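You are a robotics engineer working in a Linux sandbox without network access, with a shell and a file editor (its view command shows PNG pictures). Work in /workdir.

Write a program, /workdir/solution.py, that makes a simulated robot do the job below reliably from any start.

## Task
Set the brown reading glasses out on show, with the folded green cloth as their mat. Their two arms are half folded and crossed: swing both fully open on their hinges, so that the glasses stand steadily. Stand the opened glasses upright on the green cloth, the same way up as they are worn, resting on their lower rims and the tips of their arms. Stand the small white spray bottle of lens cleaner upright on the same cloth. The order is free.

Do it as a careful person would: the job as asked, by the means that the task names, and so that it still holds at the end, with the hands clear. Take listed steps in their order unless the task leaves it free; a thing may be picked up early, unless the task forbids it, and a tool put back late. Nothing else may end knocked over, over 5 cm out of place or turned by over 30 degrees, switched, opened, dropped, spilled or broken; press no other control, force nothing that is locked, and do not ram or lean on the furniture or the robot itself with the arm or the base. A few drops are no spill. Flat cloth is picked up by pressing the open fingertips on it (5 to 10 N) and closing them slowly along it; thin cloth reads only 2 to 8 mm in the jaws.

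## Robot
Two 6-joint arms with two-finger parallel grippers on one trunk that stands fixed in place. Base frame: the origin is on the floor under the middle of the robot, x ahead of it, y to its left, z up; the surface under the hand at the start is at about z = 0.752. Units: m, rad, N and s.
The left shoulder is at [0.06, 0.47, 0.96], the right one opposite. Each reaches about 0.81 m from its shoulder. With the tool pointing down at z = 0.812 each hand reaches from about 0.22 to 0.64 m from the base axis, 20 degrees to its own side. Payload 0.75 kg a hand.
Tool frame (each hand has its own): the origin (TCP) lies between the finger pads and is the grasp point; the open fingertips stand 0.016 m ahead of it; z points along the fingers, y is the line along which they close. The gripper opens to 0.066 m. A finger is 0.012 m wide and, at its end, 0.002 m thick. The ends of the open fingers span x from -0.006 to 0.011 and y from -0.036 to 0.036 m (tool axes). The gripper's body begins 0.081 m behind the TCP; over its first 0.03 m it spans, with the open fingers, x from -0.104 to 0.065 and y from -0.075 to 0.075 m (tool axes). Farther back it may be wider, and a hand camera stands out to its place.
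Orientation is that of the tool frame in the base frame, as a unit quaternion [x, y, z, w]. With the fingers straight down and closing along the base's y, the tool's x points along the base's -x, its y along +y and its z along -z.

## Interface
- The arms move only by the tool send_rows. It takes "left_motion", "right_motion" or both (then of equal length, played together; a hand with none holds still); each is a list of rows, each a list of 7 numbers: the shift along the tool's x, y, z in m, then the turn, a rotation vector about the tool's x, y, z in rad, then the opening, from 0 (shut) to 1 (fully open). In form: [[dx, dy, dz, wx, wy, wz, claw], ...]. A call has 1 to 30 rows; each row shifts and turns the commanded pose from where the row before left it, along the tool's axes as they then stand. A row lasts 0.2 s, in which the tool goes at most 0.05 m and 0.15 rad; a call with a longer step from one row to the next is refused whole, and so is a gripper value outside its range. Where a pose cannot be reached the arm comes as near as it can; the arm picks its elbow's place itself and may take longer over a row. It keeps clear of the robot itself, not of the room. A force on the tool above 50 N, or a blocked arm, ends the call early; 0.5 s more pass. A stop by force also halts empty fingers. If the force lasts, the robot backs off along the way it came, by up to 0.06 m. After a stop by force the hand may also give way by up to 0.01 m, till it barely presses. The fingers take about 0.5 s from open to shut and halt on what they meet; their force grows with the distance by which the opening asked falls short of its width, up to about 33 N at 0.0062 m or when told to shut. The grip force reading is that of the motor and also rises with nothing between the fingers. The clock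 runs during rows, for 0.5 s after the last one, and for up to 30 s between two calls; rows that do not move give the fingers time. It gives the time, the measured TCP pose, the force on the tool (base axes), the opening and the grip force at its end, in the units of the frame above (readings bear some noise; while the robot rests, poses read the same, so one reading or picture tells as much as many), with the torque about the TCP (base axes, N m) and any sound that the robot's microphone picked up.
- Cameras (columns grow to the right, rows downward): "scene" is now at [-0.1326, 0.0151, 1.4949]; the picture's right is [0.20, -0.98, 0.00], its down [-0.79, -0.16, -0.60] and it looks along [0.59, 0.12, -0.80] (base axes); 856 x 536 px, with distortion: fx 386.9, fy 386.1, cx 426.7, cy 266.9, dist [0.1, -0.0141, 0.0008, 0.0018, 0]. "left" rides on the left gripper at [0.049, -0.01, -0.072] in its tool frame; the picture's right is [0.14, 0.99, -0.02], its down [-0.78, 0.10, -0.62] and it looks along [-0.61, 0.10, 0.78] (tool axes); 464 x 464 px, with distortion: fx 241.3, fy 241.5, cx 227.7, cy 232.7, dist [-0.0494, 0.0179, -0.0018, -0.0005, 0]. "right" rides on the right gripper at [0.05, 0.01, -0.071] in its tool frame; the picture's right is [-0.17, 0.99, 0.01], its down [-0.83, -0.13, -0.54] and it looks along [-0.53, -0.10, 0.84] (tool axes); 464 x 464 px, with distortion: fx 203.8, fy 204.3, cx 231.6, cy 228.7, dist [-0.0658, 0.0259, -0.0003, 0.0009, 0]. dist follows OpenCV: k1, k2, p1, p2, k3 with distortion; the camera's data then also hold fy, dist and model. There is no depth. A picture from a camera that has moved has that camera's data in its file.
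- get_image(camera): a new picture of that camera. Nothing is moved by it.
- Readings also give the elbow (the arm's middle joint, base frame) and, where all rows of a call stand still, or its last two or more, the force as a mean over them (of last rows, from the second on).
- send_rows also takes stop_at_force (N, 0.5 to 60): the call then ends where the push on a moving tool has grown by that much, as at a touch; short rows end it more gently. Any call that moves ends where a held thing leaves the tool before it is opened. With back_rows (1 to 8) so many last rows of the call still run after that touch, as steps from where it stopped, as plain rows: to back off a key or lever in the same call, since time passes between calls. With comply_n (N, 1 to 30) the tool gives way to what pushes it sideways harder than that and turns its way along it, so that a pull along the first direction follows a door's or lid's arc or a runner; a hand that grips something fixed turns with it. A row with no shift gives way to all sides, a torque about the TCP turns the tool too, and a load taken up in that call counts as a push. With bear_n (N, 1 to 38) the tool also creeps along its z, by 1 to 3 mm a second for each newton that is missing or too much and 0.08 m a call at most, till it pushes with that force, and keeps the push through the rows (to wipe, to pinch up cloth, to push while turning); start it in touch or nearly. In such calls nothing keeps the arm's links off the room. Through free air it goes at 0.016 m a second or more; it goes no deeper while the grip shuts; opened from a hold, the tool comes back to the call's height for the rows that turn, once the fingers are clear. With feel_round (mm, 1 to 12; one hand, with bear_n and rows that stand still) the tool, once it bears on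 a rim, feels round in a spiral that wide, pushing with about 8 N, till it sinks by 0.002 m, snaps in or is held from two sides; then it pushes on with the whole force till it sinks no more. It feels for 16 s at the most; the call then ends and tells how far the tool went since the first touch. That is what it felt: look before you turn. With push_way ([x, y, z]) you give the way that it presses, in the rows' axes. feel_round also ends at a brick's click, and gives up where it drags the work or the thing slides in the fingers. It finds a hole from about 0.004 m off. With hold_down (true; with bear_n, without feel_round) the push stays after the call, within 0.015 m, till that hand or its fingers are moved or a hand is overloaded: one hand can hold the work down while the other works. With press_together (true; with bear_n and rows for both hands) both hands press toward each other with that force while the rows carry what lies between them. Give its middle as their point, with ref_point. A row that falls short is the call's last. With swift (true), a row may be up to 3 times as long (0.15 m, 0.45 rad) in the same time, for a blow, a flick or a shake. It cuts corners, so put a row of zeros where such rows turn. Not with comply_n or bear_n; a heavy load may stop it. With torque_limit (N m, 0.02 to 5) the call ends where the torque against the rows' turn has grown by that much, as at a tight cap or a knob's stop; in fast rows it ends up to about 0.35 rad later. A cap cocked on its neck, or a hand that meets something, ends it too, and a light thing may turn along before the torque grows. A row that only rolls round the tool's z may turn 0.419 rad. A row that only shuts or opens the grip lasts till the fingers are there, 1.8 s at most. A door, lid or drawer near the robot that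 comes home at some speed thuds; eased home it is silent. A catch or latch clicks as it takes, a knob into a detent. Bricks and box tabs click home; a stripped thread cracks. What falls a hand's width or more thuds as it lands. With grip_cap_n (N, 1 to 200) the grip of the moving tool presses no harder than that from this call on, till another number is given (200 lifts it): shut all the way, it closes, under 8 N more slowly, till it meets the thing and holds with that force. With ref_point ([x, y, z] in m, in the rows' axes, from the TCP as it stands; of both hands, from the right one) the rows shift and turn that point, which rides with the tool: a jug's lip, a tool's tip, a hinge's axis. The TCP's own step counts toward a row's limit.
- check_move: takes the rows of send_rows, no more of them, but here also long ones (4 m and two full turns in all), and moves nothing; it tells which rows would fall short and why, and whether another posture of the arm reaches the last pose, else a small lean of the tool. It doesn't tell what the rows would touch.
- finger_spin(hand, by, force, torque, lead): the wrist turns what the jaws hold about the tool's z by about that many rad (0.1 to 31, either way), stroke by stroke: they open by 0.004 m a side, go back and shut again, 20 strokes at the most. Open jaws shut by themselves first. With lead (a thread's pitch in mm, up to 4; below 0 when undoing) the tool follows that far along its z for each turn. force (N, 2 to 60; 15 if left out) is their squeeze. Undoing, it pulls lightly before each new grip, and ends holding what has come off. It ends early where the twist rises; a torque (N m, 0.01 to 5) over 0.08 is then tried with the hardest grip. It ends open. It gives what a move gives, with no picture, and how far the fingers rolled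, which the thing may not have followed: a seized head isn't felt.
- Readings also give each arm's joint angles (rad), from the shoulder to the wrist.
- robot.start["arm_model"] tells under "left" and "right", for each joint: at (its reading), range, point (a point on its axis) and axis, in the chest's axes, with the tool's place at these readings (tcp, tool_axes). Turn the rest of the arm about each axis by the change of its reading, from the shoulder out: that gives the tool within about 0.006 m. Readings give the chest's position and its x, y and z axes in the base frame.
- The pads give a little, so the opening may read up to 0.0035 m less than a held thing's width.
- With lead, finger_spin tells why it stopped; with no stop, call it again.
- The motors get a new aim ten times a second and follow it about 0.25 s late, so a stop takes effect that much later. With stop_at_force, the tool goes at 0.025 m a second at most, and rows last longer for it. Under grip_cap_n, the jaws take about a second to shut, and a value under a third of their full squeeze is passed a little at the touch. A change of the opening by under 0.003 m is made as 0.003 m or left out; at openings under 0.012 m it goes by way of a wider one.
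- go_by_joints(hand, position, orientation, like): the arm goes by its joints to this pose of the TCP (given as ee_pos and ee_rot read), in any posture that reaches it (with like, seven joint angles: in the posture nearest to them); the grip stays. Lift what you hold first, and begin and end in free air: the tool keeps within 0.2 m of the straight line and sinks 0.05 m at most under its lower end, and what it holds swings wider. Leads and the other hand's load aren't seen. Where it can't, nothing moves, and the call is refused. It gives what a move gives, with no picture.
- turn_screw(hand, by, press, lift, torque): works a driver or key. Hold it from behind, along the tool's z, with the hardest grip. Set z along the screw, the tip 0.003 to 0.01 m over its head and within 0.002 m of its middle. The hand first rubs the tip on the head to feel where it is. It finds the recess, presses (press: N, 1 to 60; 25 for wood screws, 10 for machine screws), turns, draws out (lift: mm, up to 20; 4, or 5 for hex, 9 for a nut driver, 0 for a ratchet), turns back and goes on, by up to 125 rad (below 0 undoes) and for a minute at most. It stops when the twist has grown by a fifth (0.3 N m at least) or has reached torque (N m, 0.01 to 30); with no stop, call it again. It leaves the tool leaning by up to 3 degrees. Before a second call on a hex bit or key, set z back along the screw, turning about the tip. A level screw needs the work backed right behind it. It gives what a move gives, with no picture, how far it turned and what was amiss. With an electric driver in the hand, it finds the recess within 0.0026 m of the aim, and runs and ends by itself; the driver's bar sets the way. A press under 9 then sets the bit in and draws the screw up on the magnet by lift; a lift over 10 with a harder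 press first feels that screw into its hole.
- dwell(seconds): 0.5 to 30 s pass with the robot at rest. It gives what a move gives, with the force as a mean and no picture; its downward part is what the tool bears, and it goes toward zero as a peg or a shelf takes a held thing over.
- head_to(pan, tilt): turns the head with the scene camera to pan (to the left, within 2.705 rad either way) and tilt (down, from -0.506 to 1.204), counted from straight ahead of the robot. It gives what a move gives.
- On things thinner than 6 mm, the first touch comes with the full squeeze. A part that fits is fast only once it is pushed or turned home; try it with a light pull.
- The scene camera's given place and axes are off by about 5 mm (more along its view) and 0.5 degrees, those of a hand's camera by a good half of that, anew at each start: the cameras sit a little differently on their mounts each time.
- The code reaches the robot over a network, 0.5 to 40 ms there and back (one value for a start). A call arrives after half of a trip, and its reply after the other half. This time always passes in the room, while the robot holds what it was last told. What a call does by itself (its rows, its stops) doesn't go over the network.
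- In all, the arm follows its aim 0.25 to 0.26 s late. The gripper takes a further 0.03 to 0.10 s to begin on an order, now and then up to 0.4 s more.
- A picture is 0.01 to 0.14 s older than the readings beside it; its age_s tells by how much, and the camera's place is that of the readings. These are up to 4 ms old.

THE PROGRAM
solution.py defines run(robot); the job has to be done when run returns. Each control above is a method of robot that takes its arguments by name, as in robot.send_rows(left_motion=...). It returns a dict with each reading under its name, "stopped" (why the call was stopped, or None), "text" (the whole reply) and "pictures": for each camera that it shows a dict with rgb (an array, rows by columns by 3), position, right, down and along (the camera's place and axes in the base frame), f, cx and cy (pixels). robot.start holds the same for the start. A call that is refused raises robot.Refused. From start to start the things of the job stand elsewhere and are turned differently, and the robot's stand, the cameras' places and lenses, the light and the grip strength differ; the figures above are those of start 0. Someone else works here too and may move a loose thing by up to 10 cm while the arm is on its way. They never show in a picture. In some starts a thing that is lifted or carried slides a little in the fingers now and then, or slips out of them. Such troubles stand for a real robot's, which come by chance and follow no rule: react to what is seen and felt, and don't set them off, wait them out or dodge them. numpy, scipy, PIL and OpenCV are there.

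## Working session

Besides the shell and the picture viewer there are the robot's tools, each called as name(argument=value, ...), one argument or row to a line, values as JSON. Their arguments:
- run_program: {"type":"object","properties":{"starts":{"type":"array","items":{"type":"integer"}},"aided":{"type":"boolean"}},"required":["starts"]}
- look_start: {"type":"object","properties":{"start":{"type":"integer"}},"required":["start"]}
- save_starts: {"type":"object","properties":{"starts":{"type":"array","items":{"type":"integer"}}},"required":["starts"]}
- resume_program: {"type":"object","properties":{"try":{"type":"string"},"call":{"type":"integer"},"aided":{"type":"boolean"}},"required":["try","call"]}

Start 0 reads:
time_s: 0.0
left_ee_pos: [0.281, 0.0732, 1.065]
left_ee_rot: [0.0, 1.0, 0.006, -0.003]
left_wrist_force: [-0.4, 1.1, 0.0]
left_ft_torque: [-0.03, -0.02, -0.02]
left_finger_gap: 0.0659
left_grasp_force: 0.0
left_joint angles: [1.063, 0.354, 0.0, 1.068, 0.0, 1.733, 1.061]
left_elbow: [0.138, 0.33, 1.221]
right_ee_pos: [0.3174, -0.1573, 1.0674]
right_ee_rot: [0.0, 1.0, -0.005, -0.005]
right_wrist_force: [-0.7, 0.0, 0.4]
right_ft_torque: [0.03, 0.0, 0.02]
right_finger_gap: 0.0659
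right_grasp_force: 0.0
right_joint angles: [0.881, 0.168, 0.0, 1.332, 0.002, 1.656, 0.88]
right_elbow: [0.129, -0.386, 1.2462]
chest position: [-0.0002, 0.0003, 0.96]
chest axes: [[1.0, -0.0003, 0.0], [0.0003, 1.0, 0.0], [0.0, 0.0, 1.0]]
head pan, tilt: [0.199, 0.93]
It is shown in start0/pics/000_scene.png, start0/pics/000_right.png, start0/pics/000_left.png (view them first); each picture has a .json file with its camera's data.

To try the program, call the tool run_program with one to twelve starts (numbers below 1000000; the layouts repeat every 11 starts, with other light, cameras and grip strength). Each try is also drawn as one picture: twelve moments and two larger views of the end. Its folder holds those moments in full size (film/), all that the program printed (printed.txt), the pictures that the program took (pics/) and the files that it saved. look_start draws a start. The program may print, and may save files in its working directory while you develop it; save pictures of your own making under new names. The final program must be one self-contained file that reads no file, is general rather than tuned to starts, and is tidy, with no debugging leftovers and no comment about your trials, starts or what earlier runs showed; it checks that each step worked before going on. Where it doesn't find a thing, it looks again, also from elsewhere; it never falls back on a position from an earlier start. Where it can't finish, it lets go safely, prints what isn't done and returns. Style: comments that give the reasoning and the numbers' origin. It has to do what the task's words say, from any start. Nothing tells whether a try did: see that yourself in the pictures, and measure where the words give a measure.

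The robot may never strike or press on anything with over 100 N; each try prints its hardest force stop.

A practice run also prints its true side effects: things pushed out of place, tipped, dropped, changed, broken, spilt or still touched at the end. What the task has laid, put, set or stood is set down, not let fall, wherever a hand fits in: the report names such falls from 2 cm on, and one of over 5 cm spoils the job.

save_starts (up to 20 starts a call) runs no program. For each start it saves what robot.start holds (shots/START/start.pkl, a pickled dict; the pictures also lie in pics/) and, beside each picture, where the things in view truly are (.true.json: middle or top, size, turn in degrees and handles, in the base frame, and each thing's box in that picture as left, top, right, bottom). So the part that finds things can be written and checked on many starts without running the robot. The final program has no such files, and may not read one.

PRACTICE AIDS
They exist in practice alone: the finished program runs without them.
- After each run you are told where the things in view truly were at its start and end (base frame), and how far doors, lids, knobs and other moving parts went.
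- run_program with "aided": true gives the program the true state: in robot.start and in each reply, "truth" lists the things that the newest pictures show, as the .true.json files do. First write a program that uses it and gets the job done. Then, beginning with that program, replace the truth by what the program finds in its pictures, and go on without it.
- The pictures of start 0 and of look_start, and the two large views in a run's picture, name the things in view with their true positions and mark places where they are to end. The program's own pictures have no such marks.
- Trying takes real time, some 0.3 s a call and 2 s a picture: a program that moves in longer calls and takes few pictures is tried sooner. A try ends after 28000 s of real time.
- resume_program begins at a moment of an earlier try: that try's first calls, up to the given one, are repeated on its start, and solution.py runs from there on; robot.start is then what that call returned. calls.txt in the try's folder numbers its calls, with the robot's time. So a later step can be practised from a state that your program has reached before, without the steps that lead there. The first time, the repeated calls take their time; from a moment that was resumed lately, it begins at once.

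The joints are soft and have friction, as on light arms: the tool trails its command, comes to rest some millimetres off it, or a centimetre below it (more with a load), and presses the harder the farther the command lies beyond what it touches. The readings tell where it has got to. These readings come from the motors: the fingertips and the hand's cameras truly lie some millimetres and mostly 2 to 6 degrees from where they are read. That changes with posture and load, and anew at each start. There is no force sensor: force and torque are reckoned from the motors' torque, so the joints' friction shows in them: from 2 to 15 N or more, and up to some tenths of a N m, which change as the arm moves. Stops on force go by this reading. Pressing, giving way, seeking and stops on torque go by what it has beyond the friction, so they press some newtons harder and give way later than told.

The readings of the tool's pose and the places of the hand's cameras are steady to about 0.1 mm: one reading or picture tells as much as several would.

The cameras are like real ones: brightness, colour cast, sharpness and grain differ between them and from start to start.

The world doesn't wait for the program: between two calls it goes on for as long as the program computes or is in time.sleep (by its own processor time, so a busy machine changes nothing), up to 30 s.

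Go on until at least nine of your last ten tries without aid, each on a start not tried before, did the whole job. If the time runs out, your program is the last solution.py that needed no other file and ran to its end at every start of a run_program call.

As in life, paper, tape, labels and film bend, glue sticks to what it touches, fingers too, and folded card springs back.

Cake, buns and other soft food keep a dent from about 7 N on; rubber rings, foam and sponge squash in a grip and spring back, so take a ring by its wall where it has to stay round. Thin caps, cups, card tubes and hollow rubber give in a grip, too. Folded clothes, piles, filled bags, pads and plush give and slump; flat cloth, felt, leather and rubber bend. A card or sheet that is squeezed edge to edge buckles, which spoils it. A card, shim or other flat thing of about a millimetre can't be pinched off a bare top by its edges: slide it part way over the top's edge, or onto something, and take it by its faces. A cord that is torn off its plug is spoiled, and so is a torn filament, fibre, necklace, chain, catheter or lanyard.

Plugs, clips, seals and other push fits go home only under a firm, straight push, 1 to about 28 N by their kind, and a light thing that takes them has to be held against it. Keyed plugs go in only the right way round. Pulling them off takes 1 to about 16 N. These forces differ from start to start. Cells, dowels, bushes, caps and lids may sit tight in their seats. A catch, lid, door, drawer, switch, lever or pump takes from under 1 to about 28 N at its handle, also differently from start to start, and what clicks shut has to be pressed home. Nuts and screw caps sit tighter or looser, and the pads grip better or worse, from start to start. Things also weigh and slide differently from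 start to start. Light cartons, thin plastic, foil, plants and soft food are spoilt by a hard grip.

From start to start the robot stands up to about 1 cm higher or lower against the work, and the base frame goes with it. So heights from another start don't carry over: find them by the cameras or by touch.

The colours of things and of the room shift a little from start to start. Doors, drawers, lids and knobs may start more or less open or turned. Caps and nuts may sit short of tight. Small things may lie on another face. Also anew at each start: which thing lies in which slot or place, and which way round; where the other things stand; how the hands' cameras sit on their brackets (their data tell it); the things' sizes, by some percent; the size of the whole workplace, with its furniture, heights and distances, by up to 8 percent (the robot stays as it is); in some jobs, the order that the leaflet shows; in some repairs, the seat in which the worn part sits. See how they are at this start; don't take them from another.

```bash
cd /workdir; ls -laR . | head -50; cat start0/pics/*.json; nproc; python3 -V
```

```text
.:
total 16
drwxr-xr-x  4 agent agent 4096 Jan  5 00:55 .
drwxr-xr-x 22 root  root  4096 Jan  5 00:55 ..
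drwxr-xr-x  2 agent agent 4096 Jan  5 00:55 pics
drwxr-xr-x  3 agent agent 4096 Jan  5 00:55 start0

./pics:
total 8
drwxr-xr-x 2 agent agent 4096 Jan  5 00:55 .
drwxr-xr-x 4 agent agent 4096 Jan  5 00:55 ..

./start0:
total 12
drwxr-xr-x 3 agent agent 4096 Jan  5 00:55 .
drwxr-xr-x 4 agent agent 4096 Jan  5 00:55 ..
drwxr-xr-x 2 agent agent 4096 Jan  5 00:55 pics

./start0/pics:
total 1188
drwxr-xr-x 2 agent agent   4096 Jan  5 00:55 .
drwxr-xr-x 3 agent agent   4096 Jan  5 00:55 ..
-rw-r--r-- 1 agent agent    276 Jan  1  1970 000_left.json
-rw-r--r-- 1 agent agent 330432 Jan  1  1970 000_left.png
-rw-r--r-- 1 agent agent    279 Jan  1  1970 000_right.json
-rw-r--r-- 1 agent agent 286277 Jan  1  1970 000_right.png
-rw-r--r-- 1 agent agent    274 Jan  1  1970 000_scene.json
-rw-r--r-- 1 agent agent 575301 Jan  1  1970 000_scene.png
{"position": [0.2334, 0.0618, 1.1371], "right": [-0.1425, 0.9893, 0.031], "down": [0.7814, 0.0932, 0.617], "along": [0.6076, 0.1122, -0.7863], "f": 241.3, "cx": 227.7, "cy": 232.7, "fy": 241.5, "dist": [-0.0494, 0.0179, -0.0018, -0.0005, 0], "model": "radial", "age_s": 0.036}{"position": [0.2679, -0.1468, 1.1389], "right": [0.1645, 0.986, -0.0258], "down": [0.8399, -0.1263, 0.5278], "along": [0.5172, -0.1086, -0.8489], "f": 203.8, "cx": 231.6, "cy": 228.7, "fy": 204.3, "dist": [-0.0658, 0.0259, -0.0003, 0.0009, 0], "model": "radial", "age_s": 0.039}{"position": [-0.1326, 0.0151, 1.4949], "right": [0.1978, -0.9802, 0.0], "down": [-0.7863, -0.1587, -0.5971], "along": [0.5853, 0.1181, -0.8022], "f": 386.9, "cx": 426.7, "cy": 266.9, "fy": 386.1, "dist": [0.1, -0.0141, 0.0008, 0.0018, 0], "model": "radial", "age_s": 0.022}2
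Python 3.13.15
```

View /workdir/start0/pics/000_scene.png

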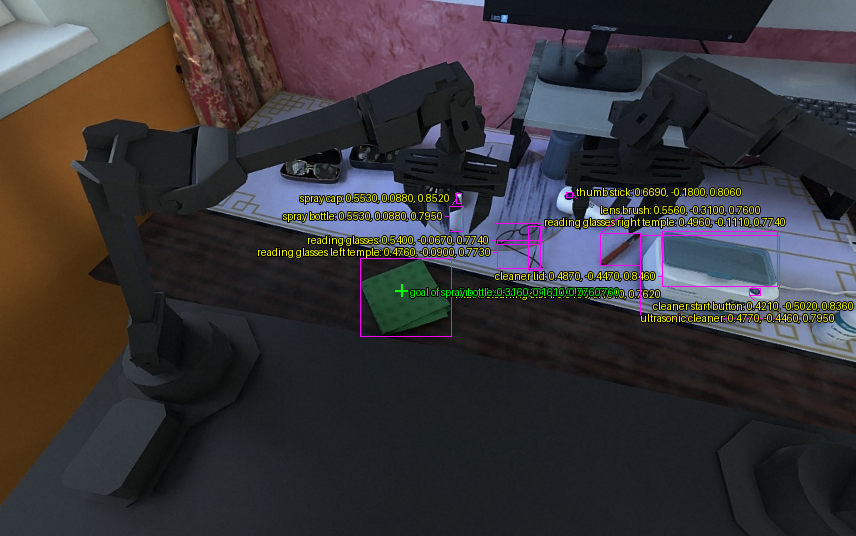

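View /workdir/start0/pics/000_right.png

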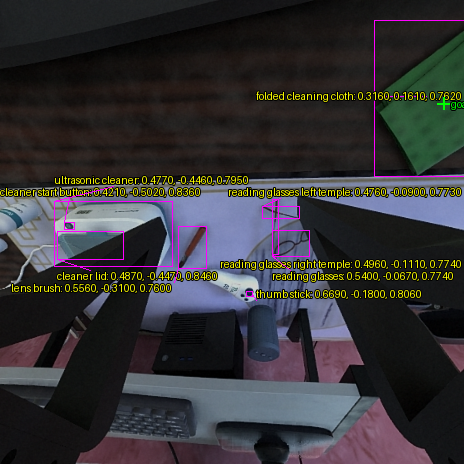

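View /workdir/start0/pics/000_left.png

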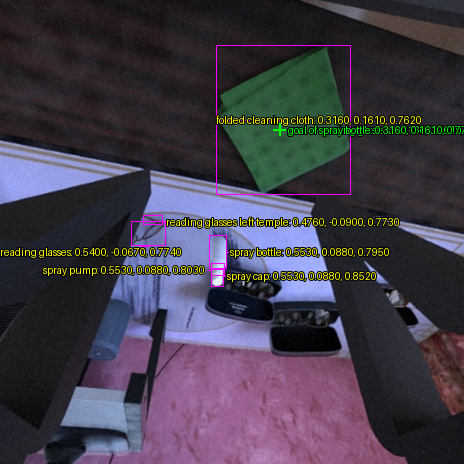

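save_starts(
  starts=[0,1,2,3,4,5,6,7,8,9,10,11,12,13,14,15,16,17,18,19],
)

```text
shots/0: start.pkl, pics/000_scene.true.json, pics/000_right.true.json, pics/000_left.true.json
shots/1: start.pkl, pics/000_scene.true.json, pics/000_right.true.json, pics/000_left.true.json
shots/2: start.pkl, pics/000_scene.true.json, pics/000_right.true.json, pics/000_left.true.json
shots/3: start.pkl, pics/000_scene.true.json, pics/000_right.true.json, pics/000_left.true.json
shots/4: start.pkl, pics/000_scene.true.json, pics/000_right.true.json, pics/000_left.true.json
shots/5: start.pkl, pics/000_scene.true.json, pics/000_right.true.json, pics/000_left.true.json
start 6: the simulator could not run this start; take another
shots/7: start.pkl, pics/000_scene.true.json, pics/000_right.true.json, pics/000_left.true.json
shots/8: start.pkl, pics/000_scene.true.json, pics/000_right.true.json, pics/000_left.true.json
shots/9: start.pkl, pics/000_scene.true.json, pics/000_right.true.json, pics/000_left.true.json
shots/10: start.pkl, pics/000_scene.true.json, pics/000_right.true.json, pics/000_left.true.json
shots/11: start.pkl, pics/000_scene.true.json, pics/000_right.true.json, pics/000_left.true.json
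shots/12: start.pkl, pics/000_scene.true.json, pics/000_right.true.json, pics/000_left.true.json
shots/13: start.pkl, pics/000_scene.true.json, pics/000_right.true.json, pics/000_left.true.json
shots/14: start.pkl, pics/000_scene.true.json, pics/000_right.true.json, pics/000_left.true.json
shots/15: start.pkl, pics/000_scene.true.json, pics/000_right.true.json, pics/000_left.true.json
shots/16: start.pkl, pics/000_scene.true.json, pics/000_right.true.json, pics/000_left.true.json
shots/17: start.pkl, pics/000_scene.true.json, pics/000_right.true.json, pics/000_left.true.json
shots/18: start.pkl, pics/000_scene.true.json, pics/000_right.true.json, pics/000_left.true.json
shots/19: start.pkl, pics/000_scene.true.json, pics/000_right.true.json, pics/000_left.true.json
```

```bash
cd /workdir; ls shots/0/pics; cat shots/0/pics/000_scene.true.json; python3 -c "
import pickle
d=pickle.load(open('shots/0/start.pkl','rb'))
for k,v in d.items():
    if k=='pictures':
        for c,p in v.items(): print(c,{a:(b if a!='rgb' else b.shape) for a,b in p.items()})
    else: print(k,repr(v))
"
```

```text
000_left.json
000_left.png
000_left.true.json
000_right.json
000_right.png
000_right.true.json
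000_scene.json
000_scene.png
000_scene.true.json
{"time_s": 0.0, "things": [{"name": "reading glasses left temple", "centre": [0.476, -0.09, 0.773], "handles": [[0.474, -0.096, 0.778]], "moves": "turns", "axis": [-0.02, -0.01, 1.0], "pivot": [0.502, -0.02, 0.782], "now": 34.4, "shut_open": [84.0, 0.0], "box": [497, 240, 543, 268]}, {"name": "reading glasses right temple", "centre": [0.496, -0.111, 0.774], "handles": [[0.49, -0.111, 0.778]], "moves": "turns", "axis": [0.02, 0.01, -1.0], "pivot": [0.571, -0.12, 0.782], "now": 40.0, "shut_open": [88.0, 0.0], "box": [528, 226, 540, 270]}, {"name": "reading glasses", "centre": [0.54, -0.067, 0.774], "size": [0.127, 0.013, 0.04], "yaw": 124.0, "tilt": 1, "foot_top_z": [0.754, 0.795], "box": [495, 223, 541, 244]}, {"name": "folded cleaning cloth", "centre": [0.316, 0.161, 0.762], "corners": [[0.428, 0.152, 0.758], [0.339, 0.271, 0.766], [0.205, 0.171, 0.766], [0.293, 0.052, 0.766]], "top_z": 0.772, "box": [360, 258, 451, 336]}, {"name": "spray bottle", "centre": [0.553, 0.088, 0.795], "size": [0.032, 0.032, 0.083], "yaw": -130.0, "tilt": 0, "foot_top_z": [0.754, 0.837], "box": [449, 206, 463, 231]}, {"name": "spray cap", "centre": [0.553, 0.088, 0.852], "size": [0.019, 0.018, 0.023], "yaw": -130.0, "tilt": 0, "foot_top_z": [0.84, 0.864], "box": [456, 193, 461, 203]}, {"name": "spray pump", "centre": [0.553, 0.088, 0.803], "size": [0.024, 0.023, 0.086], "yaw": -130.0, "tilt": 0, "foot_top_z": [0.76, 0.846]}, {"name": "cleaner lid", "centre": [0.487, -0.447, 0.846], "handles": [[0.438, -0.443, 0.846]], "moves": "turns", "axis": [0.09, 1.0, 0.0], "pivot": [0.535, -0.451, 0.839], "now": -0.0, "shut_open": [0.0, 98.0], "box": [662, 231, 777, 286]}, {"name": "lens brush", "centre": [0.556, -0.31, 0.76], "size": [0.145, 0.016, 0.012],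 "yaw": -38.0, "tilt": 0, "foot_top_z": [0.754, 0.766], "handles": [[0.541, -0.298, 0.76]], "box": [600, 233, 640, 265]}, {"name": "cleaner start button", "centre": [0.421, -0.502, 0.836], "handles": [[0.421, -0.502, 0.838]], "moves": "slides", "axis": [0.0, 0.0, -1.0], "now": -0.0, "shut_open": [0.0, 0.002], "box": [749, 288, 760, 295]}, {"name": "ultrasonic cleaner", "centre": [0.477, -0.446, 0.795], "size": [0.205, 0.125, 0.082], "yaw": -95.0, "tilt": 0, "foot_top_z": [0.754, 0.836], "box": [640, 235, 779, 318]}, {"name": "thumb stick", "centre": [0.669, -0.18, 0.806], "handles": [[0.669, -0.18, 0.808]], "moves": "turns", "axis": [0.87, -0.48, -0.03], "pivot": [0.668, -0.18, 0.793], "now": 0.0, "shut_open": [0.0, 20.0], "box": [566, 192, 572, 197]}]}stopped None
text 'time_s: 0.0\nleft_ee_pos: [0.281, 0.0732, 1.065]\nleft_ee_rot: [0.0, 1.0, 0.006, -0.003]\nleft_wrist_force: [-0.4, 1.1, 0.0]\nleft_ft_torque: [-0.03, -0.02, -0.02]\nleft_finger_gap: 0.0659\nleft_grasp_force: 0.0\nleft_joint angles: [1.063, 0.354, 0.0, 1.068, 0.0, 1.733, 1.061]\nleft_elbow: [0.138, 0.33, 1.221]\nright_ee_pos: [0.3174, -0.1573, 1.0674]\nright_ee_rot: [0.0, 1.0, -0.005, -0.005]\nright_wrist_force: [-0.7, 0.0, 0.4]\nright_ft_torque: [0.03, 0.0, 0.02]\nright_finger_gap: 0.0659\nright_grasp_force: 0.0\nright_joint angles: [0.881, 0.168, 0.0, 1.332, 0.002, 1.656, 0.88]\nright_elbow: [0.129, -0.386, 1.2462]\nchest position: [-0.0002, 0.0003, 0.96]\nchest axes: [[1.0, -0.0003, 0.0], [0.0003, 1.0, 0.0], [0.0, 0.0, 1.0]]\nhead pan, tilt: [0.199, 0.93]'
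time_s 0.0
left_ee_pos [0.281, 0.0732, 1.065]
left_ee_rot [0.0, 1.0, 0.006, -0.003]
left_wrist_force [-0.4, 1.1, 0.0]
left_ft_torque [-0.03, -0.02, -0.02]
left_finger_gap 0.0659
left_grasp_force 0.0
left_joint angles [1.063, 0.354, 0.0, 1.068, 0.0, 1.733, 1.061]
left_elbow [0.138, 0.33, 1.221]
right_ee_pos [0.3174, -0.1573, 1.0674]
right_ee_rot [0.0, 1.0, -0.005, -0.005]
right_wrist_force [-0.7, 0.0, 0.4]
right_ft_torque [0.03, 0.0, 0.02]
right_finger_gap 0.0659
right_grasp_force 0.0
right_joint angles [0.881, 0.168, 0.0, 1.332, 0.002, 1.656, 0.88]
right_elbow [0.129, -0.386, 1.2462]
chest position [-0.0002, 0.0003, 0.96]
chest axes [[1.0, -0.0003, 0.0], [0.0003, 1.0, 0.0], [0.0, 0.0, 1.0]]
head pan, tilt [0.199, 0.93]
scene {'position': array([-0.1326,  0.0151,  1.4949]), 'right': array([ 0.1978, -0.9802,  0.    ]), 'down': array([-0.7863, -0.1587, -0.5971]), 'along': array([ 0.5853,  0.1181, -0.8022]), 'f': 386.9, 'cx': 426.7, 'cy': 266.9, 'fy': 386.1, 'dist': array([ 0.1   , -0.0141,  0.0008,  0.0018,  0.    ]), 'model': 'radial', 'age_s': 0.022, 'rgb': (536, 856, 3)}
right {'position': array([ 0.2679, -0.1468,  1.1389]), 'right': array([ 0.1645,  0.986 , -0.0258]), 'down': array([ 0.8399, -0.1263,  0.5278]), 'along': array([ 0.5172, -0.1086, -0.8489]), 'f': 203.8, 'cx': 231.6, 'cy': 228.7, 'fy': 204.3, 'dist': array([-0.0658,  0.0259, -0.0003,  0.0009,  0.    ]), 'model': 'radial', 'age_s': 0.039, 'rgb': (464, 464, 3)}
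left {'position': array([0.2334, 0.0618, 1.1371]), 'right': array([-0.1425,  0.9893,  0.031 ]), 'down': array([0.7814, 0.0932, 0.617 ]), 'along': array([ 0.6076,  0.1122, -0.7863]), 'f': 241.3, 'cx': 227.7, 'cy': 232.7, 'fy': 241.5, 'dist': array([-0.0494,  0.0179, -0.0018, -0.0005,  0.    ]), 'model': 'radial', 'age_s': 0.036, 'rgb': (464, 464, 3)}
arm_model {'left': {'at': [1.06256, 0.35483, 0.0, 1.06832, 0.00017, 1.73241, 1.06186], 'range': [[-3.05433, 3.05433], [-1.81514, 1.22173], [0.0, 0.0], [0.03491, 3.10669], [-3.05433, 3.05433], [-1.8326, 2.19911], [-3.05433, 3.05433]], 'point': [[0.06, 0.47, -0.048], [0.06, 0.47, 0.0], [0.06, 0.47, 0.0], [0.1379, 0.3302, 0.2606], [0.2342, 0.1574, 0.2901], [0.2823, 0.071, 0.3048], [0.2816, 0.0722, 0.2001]], 'axis': [[0.0, 0.0, -1.0], [0.8736, 0.4867, 0.0], [0.0, 0.0, 0.0], [0.8736, 0.4867, 0.0], [-0.4814, 0.8641, -0.1473], [0.8736, 0.4867, -0.0002], [0.0069, -0.012, 0.9999]], 'slides': [False, False, False, False, False, False, False], 'tcp': [0.281, 0.0734, 0.1051], 'tool_axes': [[-1.0, -0.0002, 0.0061], [-0.0001, 0.9999, 0.012], [-0.0061, 0.012, -0.9999]]}, 'right': {'at': [0.88174, 0.1679, 0.0, 1.33256, 0.0014, 1.65684, 0.88], 'range': [[-3.05433, 3.05433], [-1.81514, 1.22173], [0.0, 0.0], [0.03491, 3.10669], [-3.05433, 3.05433], [-1.8326, 2.19911], [-3.05433, 3.05433]], 'point': [[0.06, -0.47, -0.0481], [0.06, -0.47, 0.0], [0.06, -0.47, 0.0], [0.1292, -0.386, 0.2858], [0.2561, -0.232, 0.2999], [0.3195, -0.155, 0.307], [0.3183, -0.1562, 0.2022]], 'axis': [[0.0, 0.0, 1.0], [-0.7718, 0.6359, 0.0], [0.0, 0.0, 0.0], [-0.7718, 0.6359, 0.0], [0.6343, 0.7699, 0.0704], [-0.7719, 0.6358, 0.0014], [-0.011, -0.0112, -0.9999]], 'slides': [False, False, False, False, False, False, False], 'tcp': [0.3174, -0.1573, 0.1072], 'tool_axes': [[-0.9999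, -0.001, 0.0102], [-0.0011, 0.9999, -0.0111], [-0.0102, -0.0112, -0.9999]]}}
```

```bash
cd /workdir; mkdir -p v; python3 -c "
from PIL import Image
import os
S=[0,1,2,3,4,5,7,8,9,10,11,17]
for j in range(3):
    W=Image.new('RGB',(856*2,536*2))
    for i,s in enumerate(S[j*4:j*4+4]):
        W.paste(Image.open(f'shots/{s}/pics/000_scene.png'),((i%2)*856,(i//2)*536))
    W.save(f'v/m{j}.png')
"; pip list 2>/dev/null
```

```text
(no output)
```

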